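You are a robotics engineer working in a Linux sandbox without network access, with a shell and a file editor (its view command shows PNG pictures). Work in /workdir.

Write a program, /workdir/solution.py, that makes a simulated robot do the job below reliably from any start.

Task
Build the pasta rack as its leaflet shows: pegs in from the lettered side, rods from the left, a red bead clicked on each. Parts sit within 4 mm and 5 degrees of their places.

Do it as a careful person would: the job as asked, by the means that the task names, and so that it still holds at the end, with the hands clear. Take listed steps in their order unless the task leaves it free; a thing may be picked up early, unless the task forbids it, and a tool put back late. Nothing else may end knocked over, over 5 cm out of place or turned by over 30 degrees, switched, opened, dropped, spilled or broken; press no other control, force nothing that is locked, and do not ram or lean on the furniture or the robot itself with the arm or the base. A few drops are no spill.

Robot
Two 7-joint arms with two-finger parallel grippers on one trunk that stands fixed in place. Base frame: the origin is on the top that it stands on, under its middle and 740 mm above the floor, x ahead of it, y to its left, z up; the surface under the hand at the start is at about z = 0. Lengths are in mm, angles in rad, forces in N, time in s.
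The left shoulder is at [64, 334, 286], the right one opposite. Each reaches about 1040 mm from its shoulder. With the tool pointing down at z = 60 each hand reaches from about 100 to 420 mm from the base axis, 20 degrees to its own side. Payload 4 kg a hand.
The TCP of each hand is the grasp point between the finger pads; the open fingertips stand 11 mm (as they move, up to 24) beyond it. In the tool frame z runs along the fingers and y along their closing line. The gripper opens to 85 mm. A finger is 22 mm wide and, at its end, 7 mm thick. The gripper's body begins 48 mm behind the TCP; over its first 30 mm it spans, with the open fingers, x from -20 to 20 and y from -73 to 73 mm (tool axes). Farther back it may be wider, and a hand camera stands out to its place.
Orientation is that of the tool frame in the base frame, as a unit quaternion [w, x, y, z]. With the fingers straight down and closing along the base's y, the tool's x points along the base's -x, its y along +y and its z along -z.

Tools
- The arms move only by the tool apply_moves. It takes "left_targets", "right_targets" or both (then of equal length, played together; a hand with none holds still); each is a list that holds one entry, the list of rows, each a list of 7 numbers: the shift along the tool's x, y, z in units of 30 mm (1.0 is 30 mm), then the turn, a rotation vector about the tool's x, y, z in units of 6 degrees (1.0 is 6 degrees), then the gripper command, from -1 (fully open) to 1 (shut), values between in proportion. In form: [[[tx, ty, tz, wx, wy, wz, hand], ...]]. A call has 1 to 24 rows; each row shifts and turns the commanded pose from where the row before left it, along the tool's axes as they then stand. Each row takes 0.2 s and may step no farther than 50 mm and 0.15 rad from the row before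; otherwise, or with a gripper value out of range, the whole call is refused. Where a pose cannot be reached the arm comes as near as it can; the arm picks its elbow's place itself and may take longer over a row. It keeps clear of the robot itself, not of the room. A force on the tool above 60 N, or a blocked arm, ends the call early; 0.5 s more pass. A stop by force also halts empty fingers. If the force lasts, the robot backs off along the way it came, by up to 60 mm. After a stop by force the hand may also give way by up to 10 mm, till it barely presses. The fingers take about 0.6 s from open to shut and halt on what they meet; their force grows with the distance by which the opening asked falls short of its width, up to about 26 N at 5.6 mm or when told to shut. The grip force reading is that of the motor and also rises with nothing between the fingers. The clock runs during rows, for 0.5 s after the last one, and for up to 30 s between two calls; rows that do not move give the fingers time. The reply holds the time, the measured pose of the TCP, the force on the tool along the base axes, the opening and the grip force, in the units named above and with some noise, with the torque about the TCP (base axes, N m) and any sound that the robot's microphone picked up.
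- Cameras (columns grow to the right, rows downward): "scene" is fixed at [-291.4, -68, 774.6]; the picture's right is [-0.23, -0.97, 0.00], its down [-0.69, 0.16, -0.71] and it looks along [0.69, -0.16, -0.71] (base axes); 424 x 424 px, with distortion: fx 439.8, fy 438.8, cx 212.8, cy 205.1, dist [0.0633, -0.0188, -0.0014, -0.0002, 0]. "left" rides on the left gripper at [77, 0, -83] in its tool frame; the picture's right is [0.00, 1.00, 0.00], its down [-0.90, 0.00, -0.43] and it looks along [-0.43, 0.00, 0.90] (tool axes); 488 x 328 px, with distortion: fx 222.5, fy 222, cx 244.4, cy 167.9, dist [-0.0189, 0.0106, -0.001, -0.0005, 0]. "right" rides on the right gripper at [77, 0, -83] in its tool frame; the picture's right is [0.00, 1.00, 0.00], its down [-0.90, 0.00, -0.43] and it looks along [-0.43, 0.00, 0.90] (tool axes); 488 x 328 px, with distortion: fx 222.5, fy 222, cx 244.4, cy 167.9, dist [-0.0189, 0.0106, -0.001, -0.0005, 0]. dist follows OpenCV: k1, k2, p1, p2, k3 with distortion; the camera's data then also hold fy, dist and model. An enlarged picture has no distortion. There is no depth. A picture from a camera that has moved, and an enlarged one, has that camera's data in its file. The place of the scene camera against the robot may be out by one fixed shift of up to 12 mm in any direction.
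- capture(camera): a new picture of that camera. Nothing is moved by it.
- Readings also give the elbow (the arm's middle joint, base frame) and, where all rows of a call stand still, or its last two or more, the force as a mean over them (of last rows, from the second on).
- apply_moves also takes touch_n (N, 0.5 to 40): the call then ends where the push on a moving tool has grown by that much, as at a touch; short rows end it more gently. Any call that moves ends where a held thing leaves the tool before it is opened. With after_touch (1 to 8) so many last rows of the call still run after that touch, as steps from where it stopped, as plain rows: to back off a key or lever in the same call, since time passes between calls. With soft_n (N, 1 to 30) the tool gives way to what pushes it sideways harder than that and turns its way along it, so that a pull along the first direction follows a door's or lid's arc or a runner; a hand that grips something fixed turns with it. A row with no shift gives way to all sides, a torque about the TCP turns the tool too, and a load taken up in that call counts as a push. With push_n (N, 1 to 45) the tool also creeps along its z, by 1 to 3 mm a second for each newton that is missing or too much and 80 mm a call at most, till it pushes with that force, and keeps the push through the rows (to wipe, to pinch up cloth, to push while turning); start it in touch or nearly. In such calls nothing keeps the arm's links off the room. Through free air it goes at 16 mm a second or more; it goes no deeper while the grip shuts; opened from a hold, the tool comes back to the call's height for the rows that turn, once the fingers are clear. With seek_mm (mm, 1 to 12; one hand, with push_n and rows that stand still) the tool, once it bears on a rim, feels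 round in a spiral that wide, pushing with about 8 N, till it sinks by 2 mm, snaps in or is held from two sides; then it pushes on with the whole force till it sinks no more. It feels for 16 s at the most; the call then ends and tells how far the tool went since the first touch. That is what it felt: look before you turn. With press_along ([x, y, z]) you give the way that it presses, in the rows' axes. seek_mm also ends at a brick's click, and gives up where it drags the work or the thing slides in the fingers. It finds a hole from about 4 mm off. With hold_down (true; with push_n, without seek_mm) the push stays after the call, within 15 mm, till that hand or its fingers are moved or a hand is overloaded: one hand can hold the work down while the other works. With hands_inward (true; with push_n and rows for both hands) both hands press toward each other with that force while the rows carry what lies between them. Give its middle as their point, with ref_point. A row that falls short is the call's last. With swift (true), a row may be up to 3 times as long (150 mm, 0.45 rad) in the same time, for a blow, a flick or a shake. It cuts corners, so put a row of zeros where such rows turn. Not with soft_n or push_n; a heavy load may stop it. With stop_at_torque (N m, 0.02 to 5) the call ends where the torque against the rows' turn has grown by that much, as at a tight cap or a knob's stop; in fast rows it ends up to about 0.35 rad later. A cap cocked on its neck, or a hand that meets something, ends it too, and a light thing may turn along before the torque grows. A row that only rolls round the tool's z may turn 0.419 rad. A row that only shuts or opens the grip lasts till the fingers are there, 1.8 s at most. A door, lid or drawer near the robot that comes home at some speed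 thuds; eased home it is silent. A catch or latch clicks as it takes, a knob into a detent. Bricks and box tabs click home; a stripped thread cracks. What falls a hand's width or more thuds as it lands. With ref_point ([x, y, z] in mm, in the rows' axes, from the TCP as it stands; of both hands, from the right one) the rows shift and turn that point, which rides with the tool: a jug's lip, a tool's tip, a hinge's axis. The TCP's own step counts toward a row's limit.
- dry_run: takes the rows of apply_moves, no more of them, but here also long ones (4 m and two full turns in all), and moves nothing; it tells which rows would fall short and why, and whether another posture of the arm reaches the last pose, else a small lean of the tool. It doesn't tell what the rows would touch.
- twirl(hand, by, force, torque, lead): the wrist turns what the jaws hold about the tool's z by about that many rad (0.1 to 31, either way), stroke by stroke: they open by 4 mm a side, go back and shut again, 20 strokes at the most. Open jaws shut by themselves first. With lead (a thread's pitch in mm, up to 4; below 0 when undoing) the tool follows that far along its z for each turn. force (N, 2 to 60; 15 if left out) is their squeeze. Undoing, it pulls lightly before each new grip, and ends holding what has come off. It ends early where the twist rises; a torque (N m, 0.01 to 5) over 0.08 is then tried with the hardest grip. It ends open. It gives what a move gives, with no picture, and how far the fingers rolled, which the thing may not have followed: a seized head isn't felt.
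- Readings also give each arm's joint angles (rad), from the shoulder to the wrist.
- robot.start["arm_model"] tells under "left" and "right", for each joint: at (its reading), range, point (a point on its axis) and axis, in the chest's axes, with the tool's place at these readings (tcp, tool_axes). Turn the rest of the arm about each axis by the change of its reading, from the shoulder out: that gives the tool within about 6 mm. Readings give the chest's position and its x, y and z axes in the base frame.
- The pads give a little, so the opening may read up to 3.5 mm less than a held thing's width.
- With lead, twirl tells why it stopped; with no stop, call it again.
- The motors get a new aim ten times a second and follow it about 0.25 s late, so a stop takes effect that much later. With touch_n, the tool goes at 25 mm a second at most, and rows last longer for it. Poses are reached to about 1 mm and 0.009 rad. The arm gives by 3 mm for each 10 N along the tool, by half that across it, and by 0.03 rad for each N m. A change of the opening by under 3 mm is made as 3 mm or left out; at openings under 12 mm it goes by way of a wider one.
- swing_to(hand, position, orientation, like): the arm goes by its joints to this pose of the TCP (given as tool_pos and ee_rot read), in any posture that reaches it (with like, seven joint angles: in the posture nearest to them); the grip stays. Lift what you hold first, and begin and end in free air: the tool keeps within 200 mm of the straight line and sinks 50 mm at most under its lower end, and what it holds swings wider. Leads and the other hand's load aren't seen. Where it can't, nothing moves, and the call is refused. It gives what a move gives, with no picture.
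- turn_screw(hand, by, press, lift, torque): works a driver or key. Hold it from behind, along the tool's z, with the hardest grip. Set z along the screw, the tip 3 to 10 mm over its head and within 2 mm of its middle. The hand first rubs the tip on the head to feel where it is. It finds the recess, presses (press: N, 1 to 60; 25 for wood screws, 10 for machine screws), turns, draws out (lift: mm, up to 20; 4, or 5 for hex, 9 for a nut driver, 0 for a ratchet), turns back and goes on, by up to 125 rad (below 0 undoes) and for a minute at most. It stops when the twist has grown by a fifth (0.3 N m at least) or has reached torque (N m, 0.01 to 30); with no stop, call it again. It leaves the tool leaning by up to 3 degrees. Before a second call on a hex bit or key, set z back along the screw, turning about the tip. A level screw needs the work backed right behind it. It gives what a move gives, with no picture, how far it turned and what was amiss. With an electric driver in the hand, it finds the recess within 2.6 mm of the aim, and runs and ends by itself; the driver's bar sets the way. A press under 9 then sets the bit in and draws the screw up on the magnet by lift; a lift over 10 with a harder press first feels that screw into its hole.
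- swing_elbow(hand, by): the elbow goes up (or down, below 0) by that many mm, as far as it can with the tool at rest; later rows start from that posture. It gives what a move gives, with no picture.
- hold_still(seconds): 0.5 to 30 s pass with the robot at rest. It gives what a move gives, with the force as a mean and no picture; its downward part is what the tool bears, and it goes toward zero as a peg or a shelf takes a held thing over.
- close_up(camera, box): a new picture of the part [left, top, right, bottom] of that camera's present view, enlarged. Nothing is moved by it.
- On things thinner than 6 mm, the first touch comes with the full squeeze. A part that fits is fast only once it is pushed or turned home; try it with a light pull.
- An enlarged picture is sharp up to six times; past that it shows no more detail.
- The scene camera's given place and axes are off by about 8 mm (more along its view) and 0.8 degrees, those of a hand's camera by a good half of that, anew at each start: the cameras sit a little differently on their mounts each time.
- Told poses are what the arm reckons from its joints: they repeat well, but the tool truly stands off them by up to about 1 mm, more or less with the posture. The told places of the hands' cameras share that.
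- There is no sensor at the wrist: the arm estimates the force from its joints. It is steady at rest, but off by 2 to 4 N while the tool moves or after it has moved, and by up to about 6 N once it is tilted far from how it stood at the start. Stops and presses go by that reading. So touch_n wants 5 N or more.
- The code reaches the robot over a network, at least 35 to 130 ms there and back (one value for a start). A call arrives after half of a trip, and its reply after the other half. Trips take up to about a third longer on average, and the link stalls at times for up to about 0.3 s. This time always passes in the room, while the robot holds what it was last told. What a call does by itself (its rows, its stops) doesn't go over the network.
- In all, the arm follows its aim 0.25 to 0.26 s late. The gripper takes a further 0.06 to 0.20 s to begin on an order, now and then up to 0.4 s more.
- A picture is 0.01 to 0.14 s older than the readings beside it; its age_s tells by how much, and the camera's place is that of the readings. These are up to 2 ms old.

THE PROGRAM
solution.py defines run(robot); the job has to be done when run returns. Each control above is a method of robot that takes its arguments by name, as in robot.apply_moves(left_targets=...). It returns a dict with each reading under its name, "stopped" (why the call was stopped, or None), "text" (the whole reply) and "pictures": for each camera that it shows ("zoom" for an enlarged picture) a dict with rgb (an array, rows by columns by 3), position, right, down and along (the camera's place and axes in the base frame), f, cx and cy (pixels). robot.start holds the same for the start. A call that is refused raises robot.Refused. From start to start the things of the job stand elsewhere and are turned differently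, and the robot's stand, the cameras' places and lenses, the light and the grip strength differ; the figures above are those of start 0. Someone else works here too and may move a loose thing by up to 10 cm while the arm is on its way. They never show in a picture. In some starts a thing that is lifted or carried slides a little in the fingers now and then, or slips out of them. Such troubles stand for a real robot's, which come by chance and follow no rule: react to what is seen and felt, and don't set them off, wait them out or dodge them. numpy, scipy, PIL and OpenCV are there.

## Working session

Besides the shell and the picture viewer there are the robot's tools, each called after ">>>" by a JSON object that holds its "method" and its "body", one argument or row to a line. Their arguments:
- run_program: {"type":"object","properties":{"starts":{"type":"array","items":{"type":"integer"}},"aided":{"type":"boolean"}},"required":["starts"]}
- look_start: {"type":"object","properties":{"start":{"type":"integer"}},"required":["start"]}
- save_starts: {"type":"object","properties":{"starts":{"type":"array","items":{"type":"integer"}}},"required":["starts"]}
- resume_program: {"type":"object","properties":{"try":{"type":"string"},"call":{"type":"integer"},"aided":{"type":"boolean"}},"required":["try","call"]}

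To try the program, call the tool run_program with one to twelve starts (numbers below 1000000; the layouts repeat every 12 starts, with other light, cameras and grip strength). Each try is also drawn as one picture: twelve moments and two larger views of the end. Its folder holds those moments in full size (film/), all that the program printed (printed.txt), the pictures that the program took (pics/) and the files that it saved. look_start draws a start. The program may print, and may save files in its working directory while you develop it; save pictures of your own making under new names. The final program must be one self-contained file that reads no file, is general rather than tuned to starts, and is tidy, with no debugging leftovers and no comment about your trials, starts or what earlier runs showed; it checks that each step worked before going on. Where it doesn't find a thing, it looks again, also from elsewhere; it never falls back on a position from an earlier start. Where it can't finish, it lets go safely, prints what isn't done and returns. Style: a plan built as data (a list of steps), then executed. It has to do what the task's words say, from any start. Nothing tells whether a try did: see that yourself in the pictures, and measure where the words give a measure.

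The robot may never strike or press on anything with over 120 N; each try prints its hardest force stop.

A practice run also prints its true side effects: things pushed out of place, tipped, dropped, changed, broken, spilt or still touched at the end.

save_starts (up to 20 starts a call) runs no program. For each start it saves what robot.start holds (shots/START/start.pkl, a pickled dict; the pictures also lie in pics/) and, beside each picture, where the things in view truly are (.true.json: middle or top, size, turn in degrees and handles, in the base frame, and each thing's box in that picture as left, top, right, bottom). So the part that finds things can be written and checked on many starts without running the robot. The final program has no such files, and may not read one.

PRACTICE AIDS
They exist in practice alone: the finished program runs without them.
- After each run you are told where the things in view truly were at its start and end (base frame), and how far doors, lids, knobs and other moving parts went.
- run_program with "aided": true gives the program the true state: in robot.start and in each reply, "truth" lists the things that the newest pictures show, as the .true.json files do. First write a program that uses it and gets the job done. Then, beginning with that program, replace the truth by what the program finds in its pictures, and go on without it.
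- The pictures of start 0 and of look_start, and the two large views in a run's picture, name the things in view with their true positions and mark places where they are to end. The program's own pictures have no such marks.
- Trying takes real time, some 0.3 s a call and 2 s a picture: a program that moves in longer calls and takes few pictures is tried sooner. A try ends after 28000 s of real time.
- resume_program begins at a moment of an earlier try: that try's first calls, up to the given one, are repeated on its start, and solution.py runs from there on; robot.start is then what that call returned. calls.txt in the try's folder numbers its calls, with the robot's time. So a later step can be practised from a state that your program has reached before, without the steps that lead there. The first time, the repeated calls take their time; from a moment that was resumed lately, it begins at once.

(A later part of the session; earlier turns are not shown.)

```bash
cd /workdir && cat src/f_plan.py src/h_work.py src/i_survey.py
```

```text
# ------------------------------------------------------------------ the plan

Step = namedtuple("Step", "name kind action seat way depth mates")
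ROD_FIRST, ROD_LEAD = 122.0, 62.0


def leaflet_steps():
    """The steps in the leaflet's order.

    Each gives a part's seat in the foot's frame, its way in (in its own frame), how far that goes,
    and the parts that it goes onto. A rod is threaded halfway, and fed home with a new grip.
    """
    sides, bars = (("left", -SOCKET_X), ("right", SOCKET_X)), ("left cross bar", "right cross bar")
    bar_z = SOCKET_FLOOR + POST_LENGTH - BAR_SINK
    rod_z, face = bar_z + BAR_HOLE_Z, SOCKET_X + BAR_SIDE
    steps = [Step(side + " post", "post", "sink", shift(x, 0, SOCKET_FLOOR), -Z, SOCKET_TOP - SOCKET_FLOOR, ("foot",)) for side, x in sides]
    steps += [Step(side + " peg", "peg", "thread", facing((x, -SOCKET_SIDE, PEG_Z), Y, Z), Z, PEG_SHANK, ("foot",)) for side, x in sides]
    steps += [Step(side + " cross bar", "bar", "sink", shift(x, 0, bar_z), -Z, BAR_SINK, (side + " post",)) for side, x in sides]
    for n, y in enumerate(BAR_HOLES, 1):
        home = facing((-face, y, rod_z), X, Z)
        steps += [Step("rod %d" % n, "rod", "thread", home @ shift(z=ROD_FIRST - ROD_SHAFT), Z, ROD_FIRST, bars[:1]),
                  Step("rod %d" % n, "rod", "feed", home, Z, ROD_SHAFT - 2 * SOCKET_X, bars[1:])]
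    steps += [Step("bead %d" % n, "bead", "click", facing((ROD_SHAFT - face - BEAD_SINK, y, rod_z), X, Z), -Z, BEAD_SINK, ("rod %d" % n,))
              for n, y in enumerate(BAR_HOLES, 1)]
    return steps


# ------------------------------------------------------------------ grasps

Grasp = namedtuple("Grasp", "G width tilt cost")
Grip = namedtuple("Grip", "closing width depth points")

GRIPS = {"foot": [Grip(X, 42, 16, [(x, 0, 39) for x in (-SOCKET_X, SOCKET_X)])],
         "post": [Grip(closing, width, 12, [(0, 0, z) for z in (100, 75, 130, 165, 45, 195)]) for closing, width in ((Y, 30), (X, 18))],
         "bar": [Grip(X, 28, 14, [(0, y, 30) for y in (-30, 30, -45, 45, 0)]), Grip(Z, 43, 12, [(0, y, 21.5) for y in (-45, 45)])],
         "peg": [Grip(Y, 16, 6, [(0, 0, -14)])],
         "rod": [Grip(Y, 10, 9, [(0, 0, z) for z in (124, 165, 22, 240)])],
         "bead": [Grip(Y, 22, 9, [(0, 0, 12)])]}
SYMMETRY = {"foot": 1, "post": 2, "bar": 2, "peg": 18, "rod": 18, "bead": 18}
RESTING = {"foot": pose(), "post": facing((0, 0, 9), X, Z), "bar": pose(), "bead": pose(),
           "peg": facing((0, 0, 8), X, Z), "rod": facing((0, 0, 10), X, Z)}
TILTS = (0, 15, -15, 27, -27, 38, -38, 47, -47, 55, -55)
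BEST_TILT = {"post": 45, "peg": 30, "bar": 0, "rod": 55, "bead": 0}
GAPE, HEAD_ROOM = 12.0, 1.5
STANDOFF = {"post": 12.0, "peg": 8.0, "bar": 12.0, "rod": 9.0, "bead": 30.0}
LANDMARKS = {"post": [(0, 0, -10), (0, 0, 10)], "bar": [(0, -105, BAR_HEIGHT), (0, 105, BAR_HEIGHT)], "bead": [(0, 0, -28)],
             "peg": [(0, 0, PEG_SHANK + 8), (0, 0, PEG_SHANK - 10)], "rod": [(0, -20, ROD_SHAFT + 8), (0, 0, ROD_SHAFT), (0, 20, ROD_SHAFT + 8)]}


def alike(kind, T):
    """The poses in which a part is just as it is in T."""
    return [T @ turn(Z, 360 * k / SYMMETRY[kind]) for k in range(SYMMETRY[kind])]


def leaning(point, down, toward, tilt, camera, depth, width):
    """The tool's pose with its fingers leaning from down to toward and pinching the point.

    Their lowest corner lies depth beyond the point; camera tells on which side that is.
    """
    sine, cosine, sign = np.sin(np.radians(abs(tilt))), np.cos(np.radians(tilt)), np.sign(tilt) or 1
    z, x = cosine * down + sign * sine * toward, cosine * toward - sign * sine * down
    behind = depth * sine / cosine
    ahead = min(depth * cosine / max(sine, 1e-6), 22 / cosine - behind)
    corner = np.array(point, float) + depth * down - sign * (ahead - behind) / 2 * toward
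    return facing(corner + sign * 11 * x - tip_reach(width) * z, z, camera * x)


def grasps(kind, T):
    """The ways to take a part that rests at T, with the tool's pose in the part's frame."""
    up = np.round(T[2, :3])
    middle = Thing(kind, pose()).middle
    found = []
    for closing, width, depth, points in GRIPS[kind]:
        if closing @ up != 0:
            continue
        balls, boxes = hand_balls(width + GAPE), placed_boxes(SHAPES[kind], pose())
        for point, tilt, camera in itertools.product(points, TILTS, (1, -1)):
            G = leaning(point, -up, np.cross(up, closing), tilt, camera, min(depth, carry(T, point)[2] - 2), width)
            if point[2] < 0:
                G = moved(G, -max(carry(G, balls[:, :3])[balls[:, 3] < 4, 2].max() + 3.8 + HEAD_ROOM, 0) * Z)
            if min(box_gaps(box, carry(G, balls[:, :3]), balls[:, 3]).min() for box in boxes) > 1:
                found.append(Grasp(G, width, abs(tilt), np.linalg.norm((point - middle) * (1 - up ** 2)) / 100))
    return found


def tool_path(step, seat, G):
    """The tool's poses from before the entry to the seat, and back off the seated part."""
    before = seat @ pose(-step.way * (step.depth + STANDOFF[step.kind] + 20))
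    return [before @ G, seat @ G, seat @ G @ shift(z=-45)]


class Planner:
    """Chooses hands, grasps and places for the rig."""

    def __init__(self, rig):
        self.rig = rig

    def in_sight(self, hand, kind, grasp):
        """Whether the hand's camera sees what it must while it fits a part held like that."""
        shows = self.rig.would_see(hand, carry(inv(grasp.G), LANDMARKS[kind]), grasp.width)
        return shows.any() if kind == "bar" else shows.all()

    def fittings(self, step, target, rest, things, hands=HANDS):
        """Likely ways to fit a part that rests like that: (cost, hand, grasp, seat), best first."""
        found, seats = [], alike(step.kind, target)
        for hand in hands:
            spaces = {}
            for grasp in grasps(step.kind, rest):
                if not self.in_sight(hand, step.kind, grasp):
                    continue
                paths = np.array([tool_path(step, seat, grasp.G) for seat in seats])
                stretch = self.rig.arms[hand].stretch(paths).max(1)
                good = np.nonzero((stretch < 1) & (paths[:, 0, 2, 2] < 0.3))[0]
                if len(good):
                    if grasp.width not in spaces:
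                        spaces[grasp.width] = self.rig.space(hand, grasp.width + GAPE / 2, things=things)
                    room = spaces[grasp.width].tool_clearance(paths[good].reshape(-1, 4, 4)).reshape(-1, 3).min(1)
                    cost = stretch[good] + np.maximum(8 - room, 0) / 8 + abs(grasp.tilt - BEST_TILT[step.kind]) / 25
                    cost += grasp.cost / 2 + (1 + paths[good, 0, 2, 2]) / 2
                    found += [(c, hand, grasp, seats[k]) for c, k, r in zip(cost, good, room) if r > 0.5]
        return sorted(found, key=lambda entry: entry[0])

    def fit_way(self, step, hand, grasp, seat, things, rack, partner=NO_BALLS):
        load = (Thing(step.kind, seat), inv(grasp.G))
        path = tool_path(step, seat, grasp.G)
        way = self.rig.way(hand, path[:2], self.rig.space(hand, grasp.width, load, things, rack, partner))
        bare = self.rig.space(hand, grasp.width + GAPE / 2, things=things, partner=partner)
        return way and self.rig.way(hand, path[1:], bare, way.trail[-1:]) and way

    def pick_way(self, hand, thing, T, grasp, things):
        """The way down to a thing that lies at T and up again with it."""
        at = T @ grasp.G
        space = self.rig.space(hand, grasp.width + GAPE, things=[t for t in things if t is not thing], partner=self.rig.fixed(hand))
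        if self.rig.arms[hand].stretch(at) < 1 and space.tool_clearance([at])[0] > 0:
            for back in (-at[:3, 2] * 55 + 25 * Z, 70 * Z):
                way = self.rig.way(hand, [moved(at, back), at, moved(at, 70 * Z)], space)
                if way:
                    return way
        return None

    def lies(self, thing):
        return [T for T in alike(thing.kind, thing.T) if T[2, :3] @ thing.T[2, :3] > 0.999]

    def direct(self, step, target, thing, rack, hands=HANDS):
        """The best way to take the thing from where it lies straight to its seat, or None."""
        things, found, picks = [t for t in self.rig.things if t is not thing], [], {}
        options = [(cost + self.rig.arms[hand].stretch(T @ grasp.G), hand, grasp, seat, k, T)
                   for cost, hand, grasp, seat in self.fittings(step, target, thing.T, things, hands)
                   for k, T in enumerate(self.lies(thing))]
        failed = set()
        for cost, hand, grasp, seat, k, T in sorted(options, key=lambda option: option[0]):
            if (hand, id(grasp), id(seat)) in failed:
                continue
            if (hand, id(grasp), k) not in picks:
                picks[hand, id(grasp), k] = self.pick_way(hand, thing, T, grasp, things)
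            pick = picks[hand, id(grasp), k]
            way = pick and self.fit_way(step, hand, grasp, seat, things, rack, self.rig.fixed(hand))
            if way:
                spun = inv(target) @ seat
                found.append((cost + (pick.cost + way.cost) / 2, pick, T @ inv(spun), grasp._replace(G=spun @ grasp.G)))
            elif pick:
                failed.add((hand, id(grasp), id(seat)))
            if len(found) == 4:
                break
        return min(found, key=lambda entry: entry[0], default=None)

    def feeding(self, step, rod, target, rack):
        """The way to grip a half threaded rod near its tip and feed it home, with the grasp; or None."""
        rig, ways = self.rig, []
        things = [t for t in rig.things if t is not rod]
        for hand, tilt, roll in itertools.product(HANDS, (42, 35, 27), (0, 12, -12)):
            grasp = Grasp(turn(Z, roll) @ leaning((0, 0, ROD_SHAFT - ROD_LEAD), -X, Z, tilt, 1, 9, 10), 10, tilt, 0)
            at, home = rod.T @ grasp.G, target @ grasp.G
            space = rig.space(hand, grasp.width + GAPE, things=things, partner=rig.fixed(hand))
            way = rig.way(hand, [moved(at, 55 * Z), at, home, moved(home, 55 * Z)], space)
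            ways += [(way.cost + abs(roll) / 12 + (42 - tilt) / 15, way, grasp)] if way else []
        return min(ways, key=lambda entry: entry[0])[1:] if ways else None

    def pressing(self, hand, end, things, avoid=NO_BALLS):
        """The way for shut fingertips to press on a round end, along the z of its pose; or None."""
        rig = self.rig
        space = rig.space(hand, 0, things=things, partner=np.vstack([rig.fixed(hand), avoid]))
        leans = [(lean, roll) for lean in (0, 25, -25, 40, -40, 55, -55) for roll in range(0, 360, 20)]
        poses = np.array([end @ turn(Z, roll) @ shift(z=-3.8) @ turn(Y, lean) @ shift(7.5 * np.sign(lean), 0, 3.5 - tip_reach(0))
                          for lean, roll in leans])
        stretch = np.maximum(*(rig.arms[hand].stretch(pose(-way * end[:3, 2]) @ poses) for way in (0, 40)))
        costs, ways = stretch + np.abs(leans)[:, 0] / 80 + (1 + poses[:, 2, 2]) / 2, []
        for k in np.argsort(costs):
            back = moved(poses[k], -35 * end[:3, 2])
            if stretch[k] < 1 and rig.would_see(hand, carry(inv(back) @ end, [(0, 0, 0), (0, 0, 15)]), 0).all():
                way = rig.way(hand, [back, moved(poses[k], -3 * end[:3, 2])], space)
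                ways += [way._replace(poses=[back, poses[k]], cost=way.cost + 2 * costs[k])] if way else []
            if len(ways) == 4:
                break
        return min(ways, key=lambda way: way.cost, default=None)

    def picks(self, thing, count=6):
        """For each hand, some of the plainest ways to pick a thing up: (cost, way, pose, grasp)."""
        found = []
        for hand in HANDS:
            if hand in self.rig.busy:
                continue
            options = [(self.rig.arms[hand].stretch(T @ grasp.G) + grasp.tilt / 40 + grasp.cost, T, grasp)
                       for grasp in grasps(thing.kind, thing.T) for T in self.lies(thing)[::3]]
            ways = ((cost, self.pick_way(hand, thing, T, grasp, self.rig.things), T, grasp)
                    for cost, T, grasp in sorted(options, key=lambda option: option[0]))
            found += itertools.islice(((cost + way.cost / 2, way, T, grasp) for cost, way, T, grasp in ways if way), count)
        return sorted(found, key=lambda entry: entry[0])

    def gaps(self, thing, poses, things):
        """How far the thing, at each pose, would be from the things, the robot's stands and the table's edges."""
        balls = filling_balls((thing, pose()))
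        centres, radii = balls[:, :3] @ poses[:, :3, :3].transpose(0, 2, 1) + poses[:, None, :3, 3], balls[:, 3]
        gaps = [box_gaps(box, centres, radii) for t in things if t is not thing for box in placed_boxes(t.shape, t.T)]
        gaps += [np.linalg.norm(centres[..., :2] - ball[:2], axis=-1) - ball[3] - radii - 15
                 for ball in (TRUNK[0], TRUNK[2], *(arm.column[0] for arm in self.rig.arms.values()))]
        gaps += [offset - centres @ normal - radii - 25 for normal, offset in self.rig.walls + self.rig.edges]
        return np.min(gaps, axis=0).min(1)

    def put_way(self, hand, thing, T, grasp):
        at, others = T @ grasp.G, [t for t in self.rig.things if t is not thing]
        partner = self.rig.fixed(hand)
        way = self.rig.way(hand, [moved(at, 70 * Z), at], self.rig.space(hand, grasp.width + GAPE, things=others, partner=partner))
        laden = self.rig.space(hand, grasp.width, (thing, inv(grasp.G)), others, partner=partner)
        return way if way and laden.clearance(way.trail[:1])[0] > 0 else None

    def spots(self, thing, T, keep_clear):
        """Free places on the table for a thing that rests as it does at T, and a cost for each."""
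        rest = moved(T, -Thing(thing.kind, T).middle * (1, 1, 0))
        rest[2, 3] -= carry(rest, corners(thing.shape))[:, 2].min()
        poses = np.array([on_table(x, y, yaw) @ rest for x in range(60, 760, 45) for y in range(-720, 721, 45)
                          for yaw in range(0, 360, 30)])
        gaps = self.gaps(thing, poses, self.rig.things + keep_clear)
        return poses[gaps > 25], np.maximum(70 - gaps[gaps > 25], 0) / 45

    def detour(self, thing, keep_clear, finals=None, suits=lambda T: True, picks=None):
        """A way to set the thing down where it suits: (pick, its pose, grasp, new pose), or None.

        finals lists the (hand, grasp) by which it should be easy to take from there.
        """
        options = []
        for cost, pick, T, grasp in self.picks(thing) if picks is None else picks:
            poses, costs = self.spots(thing, T, keep_clear)
            stretch = self.rig.arms[pick.hand].stretch(poses @ grasp.G)
            onward = np.min([self.rig.arms[hand].stretch(poses @ final.G) for hand, final in finals], 0) if finals else 0 * stretch
            costs = cost + costs + 2 * stretch + 2 * onward + np.linalg.norm(poses[:, :3, 3] - T[:3, 3], axis=1) / 500
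            costs += 0.3 * (1 - (poses[:, :3, :3] * T[:3, :3]).sum((1, 2)) / 3) + self.rig.random.random(len(poses)) * 0.3
            good = np.nonzero((stretch < 1) & (onward < 1))[0]
            options += [(costs[k], pick, T, grasp, poses[k]) for k in good[np.argsort(costs[good])[:25]]]
        for cost, pick, T, grasp, spot in sorted(options, key=lambda option: option[0])[:80]:
            if self.put_way(pick.hand, thing, spot, grasp) and suits(spot):
                return pick, T, grasp, spot
        return None

    def staging(self, step, target, thing, rack, keep_clear, hands=HANDS):
        """A detour after which the thing can go straight to its seat."""
        others = [t for t in self.rig.things if t is not thing]
        finals = {(hand, id(grasp)): (hand, grasp) for _, hand, grasp, _ in self.fittings(step, target, thing.T, others, hands)[::-1]}

        def suits(T):
            was, thing.T = thing.T, T
            found = self.direct(step, target, thing, rack, hands)
            thing.T = was
            return found

        return self.detour(thing, keep_clear, list(finals.values()), suits) if finals else None


def site(foot):
    """The room on the table that the work on the rack needs."""
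    shape = Shape().bulk((0, 0, 30), (310, 140, 60))
    for x in (-SOCKET_X, SOCKET_X):
        shape.bulk((x, -95, 30), (70, 90, 60))
    return Thing("site", foot, shape)


# ------------------------------------------------------------------ handling the parts

ON_TABLE = (4, 4, 0, 0, 0, 3)
IN_HAND, SLID, SWUNG = (1.2, 0.5, 1.2, 0.5, 0.5, 0.5), (12, 0.5, 12, 0.5, 1, 0.5), (2, 0.5, 2, 0.5, 10, 0.5)
RING = [(0, 0)] + [tuple(radius * circle(1)[k, :2]) for radius, every in ((7, 4), (15, 2)) for k in range(0, 20, every)]


class Worker:
    """Takes, measures, sets down and fits parts."""

    def __init__(self, rig):
        self.rig, self.planner = rig, Planner(rig)
        self.pinch, self.grasped = {}, {}

    def screens(self, view, thing):
        """What may stand between a camera and a thing."""
        held = {entry[0]: (hand, entry[1]) for hand, entry in self.rig.load.items() if entry}
        screens = []
        for t in self.rig.things:
            T = self.rig.sighted(held[t][0]) @ held[t][1] if t in held else t.T
            if t is not thing and np.linalg.norm(T[:3, 3] - thing.T[:3, 3]) < 450 and t.kind in SHAPES:
                screens.append((t.shape, lambda T=T: view.of(T), 1.5 if t in held else -0.3))
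        return screens

    def measure(self, view, thing, leeway=ON_TABLE, seat=None, pivot=np.zeros(3)):
        """Refines where a thing is from a picture, and tells whether it was seen there.

        A thing on the table slides about; one with a seat sways about a point of that.
        """
        anchor, pivot = (thing.T, pose(thing.middle)) if seat is None else (seat, seat @ pose(pivot))
        start, screens = untwist(inv(pivot) @ thing.T @ inv(anchor) @ pivot), self.screens(view, thing)
        wide = np.maximum(leeway, (15, 15, 0, 0, 0, 5))
        guesses = [(0, Loose(anchor, leeway, pivot, start))]
        guesses += [(0.08, Loose(anchor, wide, pivot, start + (x, y, 0, 0, 0, 0))) for x, y in RING]
        loose, result = best_fit(lambda loose: [Sight(view, thing.shape, lambda: view.of(loose.T), screens)], guesses, 0.8)
        note("measure", thing.kind, Sight(view, thing.shape, lambda: view.of(loose.T), screens), loose, result)
        if result.good:
            thing.T = loose.T
        return result.good

    def measure_held(self, hand, close_view=None):
        """Refines how the hand holds its load, which may have slid or swung between the pads."""
        rig, pinch, H = self.rig, self.pinch[hand], self.grasped[hand]
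        thing = rig.load[hand][0]
        thing.T = rig.sighted(hand) @ rig.load[hand][1]
        views = [close_view] if close_view else []

        def sights(loose):
            return [Sight(view, thing.shape, lambda view=view: view.of_held(loose.T), self.screens(view, thing)) for view in views]

        if views:
            loose, result = best_fit(sights, [(0, Loose(H, IN_HAND, pinch))])
        if not views or result.weakest < 0.7 or loose.strain > 1:
            views.append(rig.look(hand, carry(thing.T, corners(thing.shape))))
            guesses = [(0, Loose(H, IN_HAND, pinch))] + [(0.04, Loose(H, SLID, pinch, (x, 0, z, 0, 0, 0))) for x, z in RING]
            guesses += [(0.04, Loose(H, SWUNG, pinch, (0, 0, 0, 0, angle, 0))) for angle in (-3, 3, -7, 7, -12, 12)]
            loose, result = best_fit(sights, guesses, 0.94)
        note("held", thing.kind, sights(loose)[-1], loose, result)
        if not result.good:
            raise Trouble("the %s can't be made out in the fingers" % thing.kind)
        rig.load[hand] = thing, loose.T
        if loose.leeway.max() > 9:
            self.grasped[hand] = loose.T
        return loose.leeway.max() < 9 and loose.strain < 2

    def close(self, hand, thing, grasp):
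        """Shuts the fingers on a thing, which centres it between them."""
        held = inv(self.rig.sighted(hand)) @ thing.T
        pinch = shift(z=tip_reach(grasp.width) - 9)
        off = untwist(inv(pinch) @ held @ grasp.G @ pinch)
        held = pinch @ twist(off * (1, 0, 1, 0, 1, 0)) @ inv(pinch) @ inv(grasp.G)
        opening = self.rig.grip(hand, 0)
        note("grip", self.rig, hand)
        if abs(opening - grasp.width) > 4:
            raise Trouble("the fingers did not get hold of the %s" % thing.kind)
        self.rig.load[hand], self.pinch[hand], self.grasped[hand] = (thing, held), pinch, held

    def take(self, thing, way, T, grasp):
        rig, hand = self.rig, way.hand
        thing.T = T
        rig.grip(hand, grasp.width + GAPE)
        rig.travel(way)
        rig.call("hold_still", seconds=0.5)
        view = rig.look(hand, carry(thing.T, corners(thing.shape)))
        if not self.measure(view, thing):
            raise Trouble("the %s is not where it was" % thing.kind)
        at = rig.trimmed(hand, thing.T @ grasp.G)
        back = unit(way.poses[0][:3, 3] - way.poses[1][:3, 3])
        rig.slide(hand, moved(at, 45 * back), step=20)
        if rig.slide(hand, at, step=5, touch_n=12):
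            rig.slide(hand, moved(at, 60 * back))
            raise Trouble("the fingers met something on their way to the %s" % thing.kind)
        self.close(hand, thing, grasp)
        rig.slide(hand, moved(at, 12 * Z), step=6)
        rig.slide(hand, moved(at, 70 * Z), step=15)
        note("lifted", rig, hand)
        self.measure_held(hand)

    def release(self, hand, opening, back):
        rig = self.rig
        thing, H = rig.load[hand]
        thing.T = rig.sighted(hand) @ H
        rig.grip(hand, opening)
        rig.load[hand] = None
        rig.slide(hand, moved(rig.aim[hand], back), step=12)

    def put(self, hand, spot, grasp):
        rig = self.rig
        thing, H = rig.load[hand]
        way = self.planner.put_way(hand, thing, spot, grasp._replace(G=inv(H)))
        if not way:
            raise Trouble("no way to set the %s down" % thing.kind)
        rig.travel(way)
        rig.slide(hand, moved(way.poses[1], 10 * Z), step=15)
        rig.slide(hand, moved(way.poses[1], -0.5 * Z), step=2.5, touch_n=8)
        note("put", rig, hand)
        self.release(hand, grasp.width + GAPE, 70 * Z)
        thing.T = spot
        self.measure(rig.look(hand, carry(thing.T, corners(thing.shape))), thing)


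# ------------------------------------------------------------------ surveying the table

STOCK = {"leaflet": 1, "foot": 1, "rest": 1, "rod": 5, "bar": 2, "post": 2, "bead": 5, "peg": 2}


def slab(height):
    """Stands for whatever may be on the table, as long as that isn't known."""
    return Thing("slab", pose(), Shape().bulk((1190, 0, height / 2), (2000, 4000, height)))


class Surveyor:
    """Looks round, finds the things on the table and learns how the cameras sit."""

    def __init__(self, rig):
        self.rig = rig

    def bound(self, views, doubt):
        """Takes all sides of the table but the robot's own for walls, which can't be where the arms are."""
        rig, sides = self.rig, table_sides(views)
        balls = np.vstack([rig.body(hand) for hand in HANDS] + [arm.column for arm in rig.arms.values()])
        rig.edges = sides
        rig.walls = [(normal, max(offset - doubt, (balls[:, :3] @ normal + balls[:, 3]).max() + 14)) for normal, offset in sides[1:]]

    def peer(self, points, distances, hands=HANDS, **options):
        """A view of the points from the free hand that is best placed for it, or None."""
        rig = self.rig
        for hand in sorted(hands, key=lambda hand: np.linalg.norm(points.mean(0) - rig.arms[hand].shoulder - 200 * X)):
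            try:
                if hand not in rig.busy and rig.watch(hand, points, distances, **options):
                    return rig.look(hand, points if len(points) > 1 else None, 40)
            except Trouble as trouble:
                note("peer %s" % trouble, rig, hand)
        return None

    def look_round(self, views, wanted, rough=()):
        """Adds views from above till the wanted plots on the table have each shown in two of them."""
        rig, tried = self.rig, np.zeros(PLOTS.shape[:2], bool)
        tall = [t for t in rig.things if t.kind == "leaflet"]
        near = np.min([np.linalg.norm(PLOTS - arm.shoulder[:2], axis=-1) for arm in rig.arms.values()], 0)
        wanted = wanted & (near > 70) & (near < 900) & (np.linalg.norm(PLOTS + (20, 0), axis=-1) > 85)
        cover = sum(np.minimum(regard(view, 10, tall)[1], 0.5) for view in views)
        for _ in range(16):
            table = np.all([PLOTS @ normal[:2] < offset - 20 for normal, offset in rig.edges], 0)
            lack = np.clip(0.85 - cover, 0, 1) * (wanted & table & ~tried)
            lack = cv2.GaussianBlur(lack * (1 + 0.2 * rig.random.random(lack.shape)), (0, 0), 7) * (lack > 0)
            if lack.max() < 0.1:
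                break
            spot = PLOTS[np.unravel_index(lack.argmax(), lack.shape)]
            tried |= np.linalg.norm(PLOTS - spot, axis=-1) < 110
            view = self.peer(np.array([(*spot, 10)]), (470, 560), slopes=(89, 75, 62), dislike=lambda axes, along: 6 + 6 * along[:, 2])
            print("round", spot, lack.max().round(2), view and (view.hand, view.camera[:3, 3]), rig.reading["clock"])
            if view:
                views.append(view)
                cover = cover + np.minimum(regard(view, 10, tall)[1], 0.5)
                if rough:
                    self.bound(views + rough, 30)
        return views

    def pick_out(self, kinds, views, known):
        """The things of these kinds, so many of each, that fit the views best and lie clear of each other."""
        found = sorted((entry for kind, count in kinds.items() if count for entry in candidates(kind, count, views, known, self.rig.edges)),
                       key=lambda entry: -entry[0])
        chosen = []
        for mark, thing, score, result in found:
            take = sum(t.kind == thing.kind for t in chosen) < kinds[thing.kind] and all(overlap(thing, t) < 6 for t in chosen + known) and mark > 1.1
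            if take or all(overlap(thing, t) < 6 for t in chosen + known) and mark > 0.8: note("cand", thing, mark, score, (result, take))
            if take:
                chosen.append(thing)
        return chosen

    def calibrate(self, views, foot, reaches):
        """Fits the cameras' mounts and the foot's place to the views together, and tells how well each view fits."""
        loose = Loose(foot.T, (15, 15, 0.3, 0.1, 0.1, 4))
        sights = [sight for sight in sights_of(foot, loose, views, self.rig.things) if len(sight.outline()[0]) > 100]
        looses = [loose, *self.rig.mounts.values()]
        fit(sights, looses, reaches)
        result = fit(sights, looses + [sight.view.slack for sight in sights], (1.5, 1, 0.7))
        foot.T = loose.T
        note("calibrated", foot, sights, self.rig.mounts, result)
        return result
```

```bash
cd /workdir && cat src/j_fit.py dev/lib.py dev/notes.py dev/y1.py dev/build.sh dev/p.sh; cat /tmp/t3.py
```

```text
# ------------------------------------------------------------------ fitting the parts

NUDGES = ((0, 0), (0, 0), (1.5, 0), (-1.5, 0), (0, 1.5), (0, -1.5))
FOOT_STAYS = (2, 2, 0, 0, 0, 1)
BAR_SWAYS = (3, 3, 0.8, 0.7, 0.7, 1.2)
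ROD_SAG = 1.8
ROD_STRAYS = (3, 3, 3, 0.5, 1.2, 0.5)


class Fitter:
    """Brings a held part into its seat on the rack."""

    def __init__(self, worker):
        self.worker, self.rig, self.planner = worker, worker.rig, worker.planner
        self.rack = {}
        self.seats = {step.name: step.seat for step in leaflet_steps()}

    def seat(self, step):
        """Where a part belongs, going by where its mates were last seen."""
        mates = [self.rack[name].T for name in step.mates]
        nominal = self.rack["foot"].T @ step.seat
        if step.kind == "bar":
            return mates[0] @ shift(z=POST_LENGTH - BAR_SINK)
        if step.kind in ("rod", "bead"):
            left, right = (self.hole(step, side + " cross bar")[:3, 3] for side in HANDS)
            hole, x = (left, -SOCKET_X) if step.kind == "rod" else (right, SOCKET_X)
            return facing(hole, right - left, nominal[:3, 0]) @ shift(z=step.seat[0, 3] - x + BAR_SIDE)
        return nominal

    def goal(self, step, hand, short=0.0):
        """The tool's pose that holds the part so far short of its seat."""
        return self.seat(step) @ pose(-step.way * short) @ inv(self.rig.load[hand][1])

    def short(self, step, hand):
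        """How far the held part is from its seat, along its way in."""
        return -(inv(self.seat(step)) @ self.rig.sighted(hand) @ self.rig.load[hand][1])[:3, 3] @ step.way

    def approach(self, step, hand, grasp):
        rig = self.rig
        grasp = grasp._replace(G=inv(rig.load[hand][1]))
        way = self.planner.fit_way(step, hand, grasp, self.seat(step), rig.things, list(self.rack.values()), rig.fixed(hand))
        if not way:
            raise Trouble("no way to the seat of the %s" % step.name)
        rig.travel(way)
        return way

    def eye_socket(self, step, hand):
        """Holds the part before its socket and measures both."""
        rig, foot = self.rig, self.rack["foot"]
        rig.slide(hand, self.goal(step, hand, step.depth + STANDOFF[step.kind]), step=10)
        view = rig.look(hand, carry(foot.T, [(step.seat[0, 3] + x, y, z) for x in (-30, 30) for y in (-50, 35) for z in (18, 80)]))
        self.worker.measure(view, foot, FOOT_STAYS)
        self.worker.measure_held(hand, view)

    def eye_post(self, step, hand):
        """Holds the bar beside the top of its post and measures both."""
        rig, post = self.rig, self.rack[step.mates[0]]
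        top = post.T @ shift(z=POST_LENGTH)
        marks = carry(top, [(x, y, z) for x in (-12, 12) for y in (-18, 18) for z in (0, -30)])
        above = self.goal(step, hand, step.depth + 15)
        beside = [moved(above, top[:3, :2] @ (x * np.sign(step.seat[0, 3]), y)) for x in (48, 62) for y in range(-90, 91, 15)]
        rig.slide(hand, max(beside, key=lambda T: rig.would_see(hand, carry(inv(T), marks), rig.opening(hand), rig.load[hand]).sum()
                            - apart(T, above)[0] / 200), step=15)
        view = rig.look(hand, marks, 20)
        self.worker.measure(view, post, (0.5, 0.5, 0.5, 0.8, 0.8, 1), self.rack["foot"].T @ self.seats[step.mates[0]])
        self.worker.measure_held(hand)
        rig.slide(hand, self.goal(step, hand, step.depth + 12), step=12)

    def before(self, step, hand, short, nudge=(0, 0)):
        """Brings the part's leading end exactly into line, so far short of its seat."""
        rig = self.rig
        lead = carry(rig.load[hand][1], {"peg": PEG_SHANK, "rod": ROD_SHAFT}.get(step.kind, 0) * Z)
        return rig.settle(hand, moved(self.goal(step, hand, short), self.seat(step)[:3, :2] @ nudge), lead)

    def sink(self, step, hand, eye):
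        """Pushes a post, peg or bar gently home, and starts afresh where it meets the rim."""
        rig = self.rig
        for nudge in NUDGES:
            eye(step, hand)
            way = self.seat(step)[:3, :3] @ step.way
            start = self.before(step, hand, step.depth + 3, nudge)
            for touch in (9, 14):
                rig.slide(hand, moved(start, way * (step.depth + 7)), step=3, touch_n=touch)
                short = self.short(step, hand)
                note("sink %.1f" % short, rig, hand)
                if short < 2:
                    return
                if short > step.depth - 4:
                    break
            rig.slide(hand, moved(start, -way * 9), step=6)
        raise Trouble("the %s does not go in" % step.name)

    def track(self, hand):
        """Measures the foot from a hand's camera; what stands on it is taken to have moved with it."""
        foot = self.rack["foot"]
        was = foot.T
        seen = self.worker.measure(self.rig.look(hand, carry(foot.T, corners(foot.shape)), 40), foot, FOOT_STAYS)
        for name, part in self.rack.items():
            followed = foot.T @ inv(was) @ part.T
            strays = [np.linalg.norm(T[:3, 3] - (foot.T @ self.seats.get(name, pose()))[:3, 3]) for T in (followed, part.T)]
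            part.T = followed if part is not foot and strays[0] < strays[1] + 1 else part.T
        return seen

    def hole(self, step, name):
        return self.rack[name].T @ shift(-BAR_SIDE, step.seat[1, 3], BAR_HOLE_Z)

    def eye_bar(self, hand, name, more=np.zeros((0, 3))):
        """Measures a cross bar in a picture that also shows some more points."""
        bar = self.rack[name]
        view = self.rig.look(hand, np.vstack([carry(bar.T, corners(bar.shape)), more]), 25)
        if not self.worker.measure(view, bar, BAR_SWAYS, self.rack["foot"].T @ self.seats[name], BAR_HOLE_Z * Z):
            raise Trouble("the %s is not where it was" % name)
        return view

    def mouth(self, step):
        """How far a peg or rod is from its seat when its tip reaches the hole."""
        if step.kind == "peg":
            return step.depth
        return ROD_SHAFT - (inv(self.seat(step)) @ self.hole(step, step.mates[0]))[2, 3]

    def eye_hole(self, step, hand):
        """Measures what the held peg or rod is to go into."""
        if step.kind == "rod":
            return self.eye_bar(hand, step.mates[0], carry(self.seat(step), [(0, 0, ROD_SHAFT - self.mouth(step) - 50)]))
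        if not self.track(hand):
            raise Trouble("the foot is not where it was")

    def eye_rod(self, step, hand, own, avoid):
        """Measures the held rod against its bar, in the hand's own view and from aside with the other hand's camera."""
        rig, helper, name = self.rig, other(hand), step.mates[0]
        bar, hole, (rod, H) = self.rack[name], self.hole(step, name), rig.load[hand]
        rod.T = rig.sighted(hand) @ H
        marks = np.vstack([carry(rod.T, [(0, 0, ROD_SHAFT), (0, 0, ROD_SHAFT - 35)]), carry(bar.T, [(0, y, BAR_HEIGHT) for y in (-105, 105)])])

        def dislike(axes, along):
            x, y, z = (along @ hole[:3, :3]).T
            return 3 * abs(abs(y) - 0.75) + abs(x) + 100 * ((x < -0.55) | (abs(y) < 0.45))

        if not rig.watch(helper, marks, (240, 300), slopes=(30, 40, 55), avoid=avoid, dislike=dislike):
            return
        aside = rig.look(helper, np.vstack([carry(bar.T, corners(bar.shape)), marks]), 25)
        aside.slack = Loose(pose(), (3, 3, 3, 0.3, 0.3, 0.3))
        sight = Sight(aside, bar.shape, lambda: aside.of(bar.T), self.worker.screens(aside, bar))
        matched, tool = fit([sight], [aside.slack]), rig.sighted(hand)
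        note("aside", "bar", sight, aside.slack, matched)

        def sights(loose):
            return [Sight(view, rod.shape, lambda view=view: view.of(tool @ loose.T), self.worker.screens(view, rod)) for view in (own, aside)]

        held, result = best_fit(sights, [(0.02 * abs(pitch), Loose(H, ROD_STRAYS, self.worker.pinch[hand], (0, 0, 0, 0, pitch, 0)))
                                         for pitch in (0, -1.5, 1.5, -3, 3)], 0.8)
        note("own", "rod", sights(held)[0], held, result); note("aside", "rod", sights(held)[1], held, result)
        print("tip shift", carry(inv(hole) @ tool @ held.T, ROD_SHAFT * Z) - carry(inv(hole) @ tool @ H, ROD_SHAFT * Z))
        if matched.good and result.good:
            rig.load[hand], self.worker.grasped[hand] = (rod, held.T), held.T

    def advance(self, step, hand, start):
        """Pushes a peg or rod in from 3 mm before its hole, and tells whether it went in or pushed the rack along."""
        way, stride, inside = self.seat(step)[:3, 2], 15, -3
        for _ in range(7):
            start = moved(start, stride * way)
            self.rig.slide(hand, start, step=4, touch_n=10)
            note("pushed", self.rig, hand)
            self.eye_hole(step, hand)
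            short = self.short(step, hand)
            print("inside", inside + stride, self.mouth(step) - short, short)
            if self.mouth(step) - short < inside + stride - 6.5:
                return False
            if short < 1.5 or stride < 8:
                return short < 4
            stride, inside = min(short, 42), self.mouth(step) - short
        return False

    def thread(self, step, hand, trail):
        """Feeds a peg or rod into its hole. The rack is too light for the arm to feel a miss, so the camera watches."""
        rig = self.rig
        for attempt, nudge in enumerate(NUDGES):
            if step.action == "thread" or attempt:
                self.track(hand)
            rig.slide(hand, rig.trimmed(hand, self.goal(step, hand, self.mouth(step) + STANDOFF[step.kind])), step=6, touch_n=10)
            view = self.eye_hole(step, hand)
            as_taken = self.worker.measure_held(hand, view)
            if step.kind == "rod" and (attempt == 1 or not as_taken):
                self.eye_rod(step, hand, view, rig.body(hand, trail[::2]))
            start = self.before(step, hand, self.mouth(step) + 3, nudge)
            if self.advance(step, hand, start):
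                return
            rig.slide(hand, moved(start, -9 * self.seat(step)[:3, 2]), step=4)
            self.eye_hole(step, hand)
        raise Trouble("%s does not go into the %s" % (step.name, step.mates[0]))

    def regrip(self, step):
        """Grips a half threaded rod beyond the left bar, where it hangs askew in its hole."""
        rig, rod = self.rig, self.rack[step.name]
        middle = self.seat(step) @ shift(z=BAR_SIDE)
        rod.T = middle @ turn(Y, ROD_SAG) @ shift(z=(inv(middle) @ rod.T)[2, 3])
        found = self.planner.feeding(step, rod, self.seat(step), list(self.rack.values()))
        if not found:
            raise Trouble("no way to feed %s home" % step.name)
        way, grasp = found
        hand = way.hand
        rig.grip(hand, grasp.width + GAPE)
        rig.travel(way)
        rig.call("hold_still", seconds=0.5)
        view = rig.look(hand, carry(rod.T, [(0, 0, ROD_SHAFT + 10), (0, 0, ROD_SHAFT - 100)]), 25)
        if not self.worker.measure(view, rod, (0, 1, 2, 1, 0, 0), rod.T, carry(inv(rod.T), middle[:3, 3])):
            raise Trouble("%s is not where it was" % step.name)
        at = rig.trimmed(hand, rod.T @ grasp.G)
        rig.slide(hand, moved(at, 25 * Z), step=15)
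        if rig.slide(hand, at, step=5, touch_n=10):
            rig.slide(hand, moved(at, 55 * Z))
            raise Trouble("the fingers met something on their way to %s" % step.name)
        self.worker.close(hand, rod, grasp)
        return way, grasp

    def back(self, step, helper, avoid):
        """Sets the helper's shut fingertips against the rod's head, far enough to take up the left post's play."""
        rig, rod, feed = self.rig, self.rack[step.mates[0]], step._replace(kind="rod", seat=self.seats[step.mates[0]])
        way = self.planner.pressing(helper, rod.T @ shift(z=-ROD_HEAD), rig.things, avoid)
        if not way:
            raise Trouble("no way to hold %s against its bead" % step.mates[0])
        G = inv(rod.T) @ way.poses[1]
        rig.grip(helper, 0)
        rig.travel(way)
        rig.call("hold_still", seconds=0.5)
        self.eye_bar(helper, "left cross bar")
        rod.T = self.seat(feed)
        rod.T = rod.T @ shift(z=max((inv(rod.T) @ self.rack["foot"].T @ feed.seat)[2, 3] + 3, 0.5))
        rig.slide(helper, rig.trimmed(helper, rod.T @ shift(z=-15) @ G), step=10)
        rig.slide(helper, rig.trimmed(helper, rod.T @ G), step=3, touch_n=8)
        note("backed", rig, helper)
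        self.eye_bar(helper, "left cross bar")

    def click(self, step, hand, trail):
        """Sets a bead on its rod's tip and presses it home against the other hand's fingertips."""
        rig, helper, rod = self.rig, other(hand), self.rack[step.mates[0]]
        self.track(hand)
        self.back(step, helper, rig.body(hand, trail[::2]))
        rig.slide(hand, self.goal(step, hand, step.depth + STANDOFF["bead"]), step=10)
        view = self.eye_bar(hand, "right cross bar")
        self.worker.measure_held(hand, view)
        tip = carry(inv(self.seat(step)) @ rod.T, ROD_SHAFT * Z); print("tip", tip)
        start, along = self.before(step, hand, tip[2] + 5), self.seat(step)[:3, 2]
        rig.look(hand, carry(self.seat(step), [(0, 0, 0), (0, 0, 40)]))
        for k in range(20):
            rig.slide(hand, moved(rig.aim[hand], -1.5 * along), step=2)
            note("set %.1f" % self.short(step, hand), rig, hand); note("   other", rig, helper)
            if rig.force(hand) @ along > 5 or "click" in rig.reading["text"]:
                break
        rig.look(hand, carry(self.seat(step), [(0, 0, 0), (0, 0, 40)]))
        for k in range(14):
            if "click" in rig.reading["text"] or rig.force(hand) @ along > 40:
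                break
            rig.play({h: rig.rows(h, [moved(rig.aim[h], along * sign)], 5, 2) for h, sign in ((hand, -1), (helper, 1))})
            note("press %.1f" % self.short(step, hand), rig, hand); note("   other", rig, helper)
        rig.look(hand, carry(self.seat(step), [(0, 0, 0), (0, 0, 40)]))
        rig.play({h: rig.rows(h, [moved(rig.aim[h], -along * sign * max(abs(rig.force(h) @ along) * 0.2, 0.5))], 5, 2) for h, sign in ((hand, -1), (helper, 1))})
        note("eased %.1f" % self.short(step, hand), rig, hand)
        rig.slide(helper, moved(rig.aim[helper], -35 * along), step=12)
import glob,pickle,sys,time,json
for _f in sorted(glob.glob('/workdir/src/*.py')): exec(compile(open(_f).read(),_f,'exec'))
np.set_printoptions(precision=2, suppress=True, linewidth=170)
def draw(sights,sc=2,gamma=1):
    v=sights[0].view
    im=cv2.resize((255*(v.rgb/255.)**gamma).astype(np.uint8),None,fx=sc,fy=sc,interpolation=cv2.INTER_CUBIC)
    for s in sights:
        p,_,_=s.outline()
        for u in v.pixels(carry(s.place(),p)): cv2.circle(im,tuple(int(a) for a in ((u+.5)*sc-.5)*16),16,(0,255,0),-1,cv2.LINE_AA,4)
        if hasattr(s,'target'):
            for u,e in zip(s.target,s.errors()):
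                if abs(e)>1: cv2.circle(im,tuple(int(a) for a in ((u+.5)*sc-.5)*16),16,(255,0,255),-1,cv2.LINE_AA,4)
    return im
def mont(ims,cols,out='/tmp/m.png'):
    h=max(i.shape[0] for i in ims);w=max(i.shape[1] for i in ims)
    m=np.zeros((h*(-(-len(ims)//cols)),w*cols,3),np.uint8)
    for k,i in enumerate(ims): m[k//cols*h:k//cols*h+i.shape[0],k%cols*w:k%cols*w+i.shape[1]]=i if i.ndim==3 else i[...,None]
    cv2.imwrite(out,m[...,::-1])
def dimfit(sights,looses,make,dims,names,reaches=(2,1,1,.7,.7),sig=3):
    """joint fit of poses and dimensions (dev only)"""
    dims=np.array(dims,float)
    for reach in reaches:
        for s in sights: s.shape=make(dims)[s.key]
        fit(sights,looses,(reach,))
        for s in sights: s.match(reach)
        free=[(l,k) for l in looses for k in range(6) if l.leeway[k]>0]
        err=lambda: np.concatenate([s.errors() for s in sights]); e=err(); J=[]
        for l,k in free:
            l.d[k]+=.01;J.append((err()-e)/.01);l.d[k]-=.01
        for k in range(len(dims)):
            d=dims.copy();d[k]+=.002;new=make(d);col=[]
            for s in sights:
                eye=inv(s.place())[:3,3]
                P=np.vstack([new[s.key].marks[:,:3],new[s.key].outline(eye)[0]])
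                if not len(s.points): continue
                from scipy.spatial import cKDTree
                idx=cKDTree(P).query(s.points)[1]; old=s.points; e0=s.errors(); ok=np.linalg.norm(P[idx]-old,axis=1)<.01
                s.points=P[idx]; col.append((s.errors()-e0)/.002*ok); s.points=old
            J.append(np.concatenate(col))
        J=np.array(J).T; lee=np.r_[[l.leeway[k] for l,k in free],[sig]*len(dims)]; now=np.r_[[l.d[k] for l,k in free],np.zeros(len(dims))]
        sc=np.concatenate([np.full(len(s.points),s.scale) for s in sights]);tr=np.concatenate([s.trust for s in sights]); st=np.zeros(len(lee))
        for sh in (1,.6,.4,.3,.25):
            w=tr/(1.5+.6*sc)**2/(1+((e+J@st)/np.maximum(sh*reach*sc,.6))**2)**2
            H=J.T@(J*w[:,None])+np.diag(lee**-2); st=-np.linalg.solve(H,J.T@(w*e)+now/lee**2)
        for (l,k),c in zip(free,st): l.d[k]+=c
        dims+=st[len(free):]
    for s in sights: s.shape=make(dims)[s.key]
    print('support',fit(sights,looses,(.7,)))
    for n,d,s in zip(names,dims,np.sqrt(np.diag(np.linalg.inv(H)))[len(free):]): print('  %s %.2f +- %.2f'%(n,d,s))
    return dims
def vload(d):
    v=View.__new__(View); v.__dict__.update(d); v.mount=Loose(d['mount'],[0]*6); v.slack=Loose(np.eye(4),(0.3,0.3,0.3,.06,.06,.06)); return v
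def picload(path):
    p=json.load(open(path+'.json')); p['rgb']=cv2.imread(path+'.png')[...,::-1].copy(); return p
class Shot:
    Refused=Exception
    def __init__(s,n): s.start=pickle.load(open('/workdir/shots/%d/start.pkl'%n,'rb'))
exec(open('/workdir/dev/notes.py').read())
class Stub:
    Refused=Exception; n=0
    def __init__(s,start): s.start=start
def load_views(path):
    start,dumps,reading=pickle.load(open(path,'rb')); rig=Rig(Stub(start)); rig.reading=reading; views=[]
    for d in dumps:
        v=vload(d); v.mount=rig.mounts[v.hand]; views.append(v)
    return rig,views
def chartpic(views,things,z=16):
    sh,w=layer(views,z); im=np.dstack([sh[...,1]*255,sh[...,0]*255,(w>0)*120]).astype(np.uint8); im=cv2.resize(im,None,fx=2,fy=2)
    for t in things:
        for c,h in t.shape.boxes:
            p=carry(t.T,c+h*np.array(list(itertools.product((-1,1),repeat=3))))[:,:2]
            cv2.polylines(im,[cv2.convexHull((((p-CORNER)/CELL+.5)*2)[:,::-1].astype(np.int32))],True,(0,200,0),1)
    return im[::-1,::-1]


RIG=[None]; LOG=[None]
def log(*a):
    if LOG[0]: print(*a,file=LOG[0],flush=True)
    else: print(*a)
def say(rig,tag,hand):
    r=rig.reading
    txt=[l for l in r['text'].splitlines() if not l.startswith(('left_','right_','chest','clock','stopped')) and 'joints allow' not in l]
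    log('#%d %s t=%.1f pos'%(rig.robot.n,tag,r['clock']),rig.tool(hand)[:3,3],'F',rig.force(hand),'open',rig.opening(hand),r[hand+'_grasp_force'],'|',r['stopped'],'|',txt)
def note(tag,a,b=None,c=None,r=None):
    rig=RIG[0]
    if b is None: log('#%d'%(rig.robot.n if rig else 0),tag,a)
    elif tag=='cand': log('  %s %s mid'%('+' if r[1] else '-',a.kind),a.middle.round(1),'yaw %.1f mark %.2f score %.2f sup %.2f %.2f'%(heading(a.T[:3,0] if a.T[2,2]>.9 else a.T[:3,2]),b,c,*r[0][:2]))
    elif tag=='calibrated':
        log('calibrated',untwist(a.T),'sup %.2f %.2f'%r[:2],[(s.view.hand[0],len(s.points),round(float(np.mean((np.abs(s.errors())<1.2)*(s.trust>.3))),2)) for s in b])
        for h,m in c.items(): log('   ',h,m.d,m.doubt)
    elif isinstance(b,(Sight,list)):
        if rig: overlay(rig,b if isinstance(b,list) else [b],tag+'_'+a)
        log('#%d %s %s sup %.2f %.2f n %d'%(rig.robot.n if rig else 0,tag,a,*r),c.d,'WIDE'*int(c.leeway.max()>9))
    elif c is not None: log('#%d'%a.robot.n,tag,b,a.joints(b),'->',c,a.tool(b)[:3,3],a.arms[b].tool(c[None])[0,:3,3])
    else: say(a,tag,b)
def run(robot):
    robot=Counted(robot); rig=Rig(robot); RIG[0]=rig; S=Surveyor(rig); t0=time.process_time()
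    first=[rig.view(p,c) for c,p in robot.start['pictures'].items()]
    S.bound(first,30); print([(round(heading(n)),round(o)) for n,o in rig.walls])
    rig.play({h:rig.rows(h,[moved(rig.aim[h],max(350-rig.aim[h][2,3],0)*Z)],30,4) for h in HANDS})
    rig.things=[slab(275)]
    views=S.look_round([v for v in first if v.hand],True,[v for v in first if not v.hand])
    print([(round(heading(n)),round(o)) for n,o in rig.edges],'cpu',time.process_time()-t0)
    pickle.dump((robot.start,[vdump(v) for v in views],rig.reading),open('views.pkl','wb'))
#!/bin/bash
# build.sh [extra files]: joins the sources into solution.py
cd /workdir; cat src/*.py "$@" > solution.py; python3 -m py_compile solution.py
#!/bin/bash
# p.sh [run] : printed text of a run, shortened
d=${1:+$(ls -d /workdir/runs/$1*)}; d=${d:-$(ls -d /workdir/runs/* | tail -1)}
sed -e 's/the force on the tool changed by as much as was asked.*got/TOUCH/; s/stopped in row/row/; s/ (\(right\|left\) hand)//; s/  */ /g' $d/printed.txt | cut -c1-${W:-170}
exec(open('/workdir/dev/lib.py').read())
ims=[]
for d in sys.argv[1:]:
    print(d); t0=time.time(); rig,views=load_views(d+'/views.pkl'); S=Surveyor(rig); S.bound(views,0)
    rig.things=S.pick_out({'leaflet':1},views,[])
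    foot=S.pick_out({'foot':1},views,rig.things)[0]
    S.calibrate(views,foot,(14,10,7,5,3,2))
    rig.things=S.pick_out({'leaflet':1},views,[foot])+[foot]
    for ks in (('rod',),('rest',),('bar','post'),('bead',),('peg',)):
        rig.things+=S.pick_out({k:STOCK[k] for k in ks},views,rig.things)
    print(time.time()-t0)
    for t in rig.things:
        if t.kind in TELLS: print(t.kind,[np.array([x for v in views for x in darkness(v,t,T,rig.things)]) for T in (t.T,t.T@TELLS[t.kind].flip)])
    v=best_views(views,rig.things[0],2)
    for w in v: ims.append(draw([Sight(w,t.shape,lambda t=t:w.of(t.T)) for t in rig.things if t.kind in ('leaflet','rest')],sc=1.2))
mont(ims,3)
```

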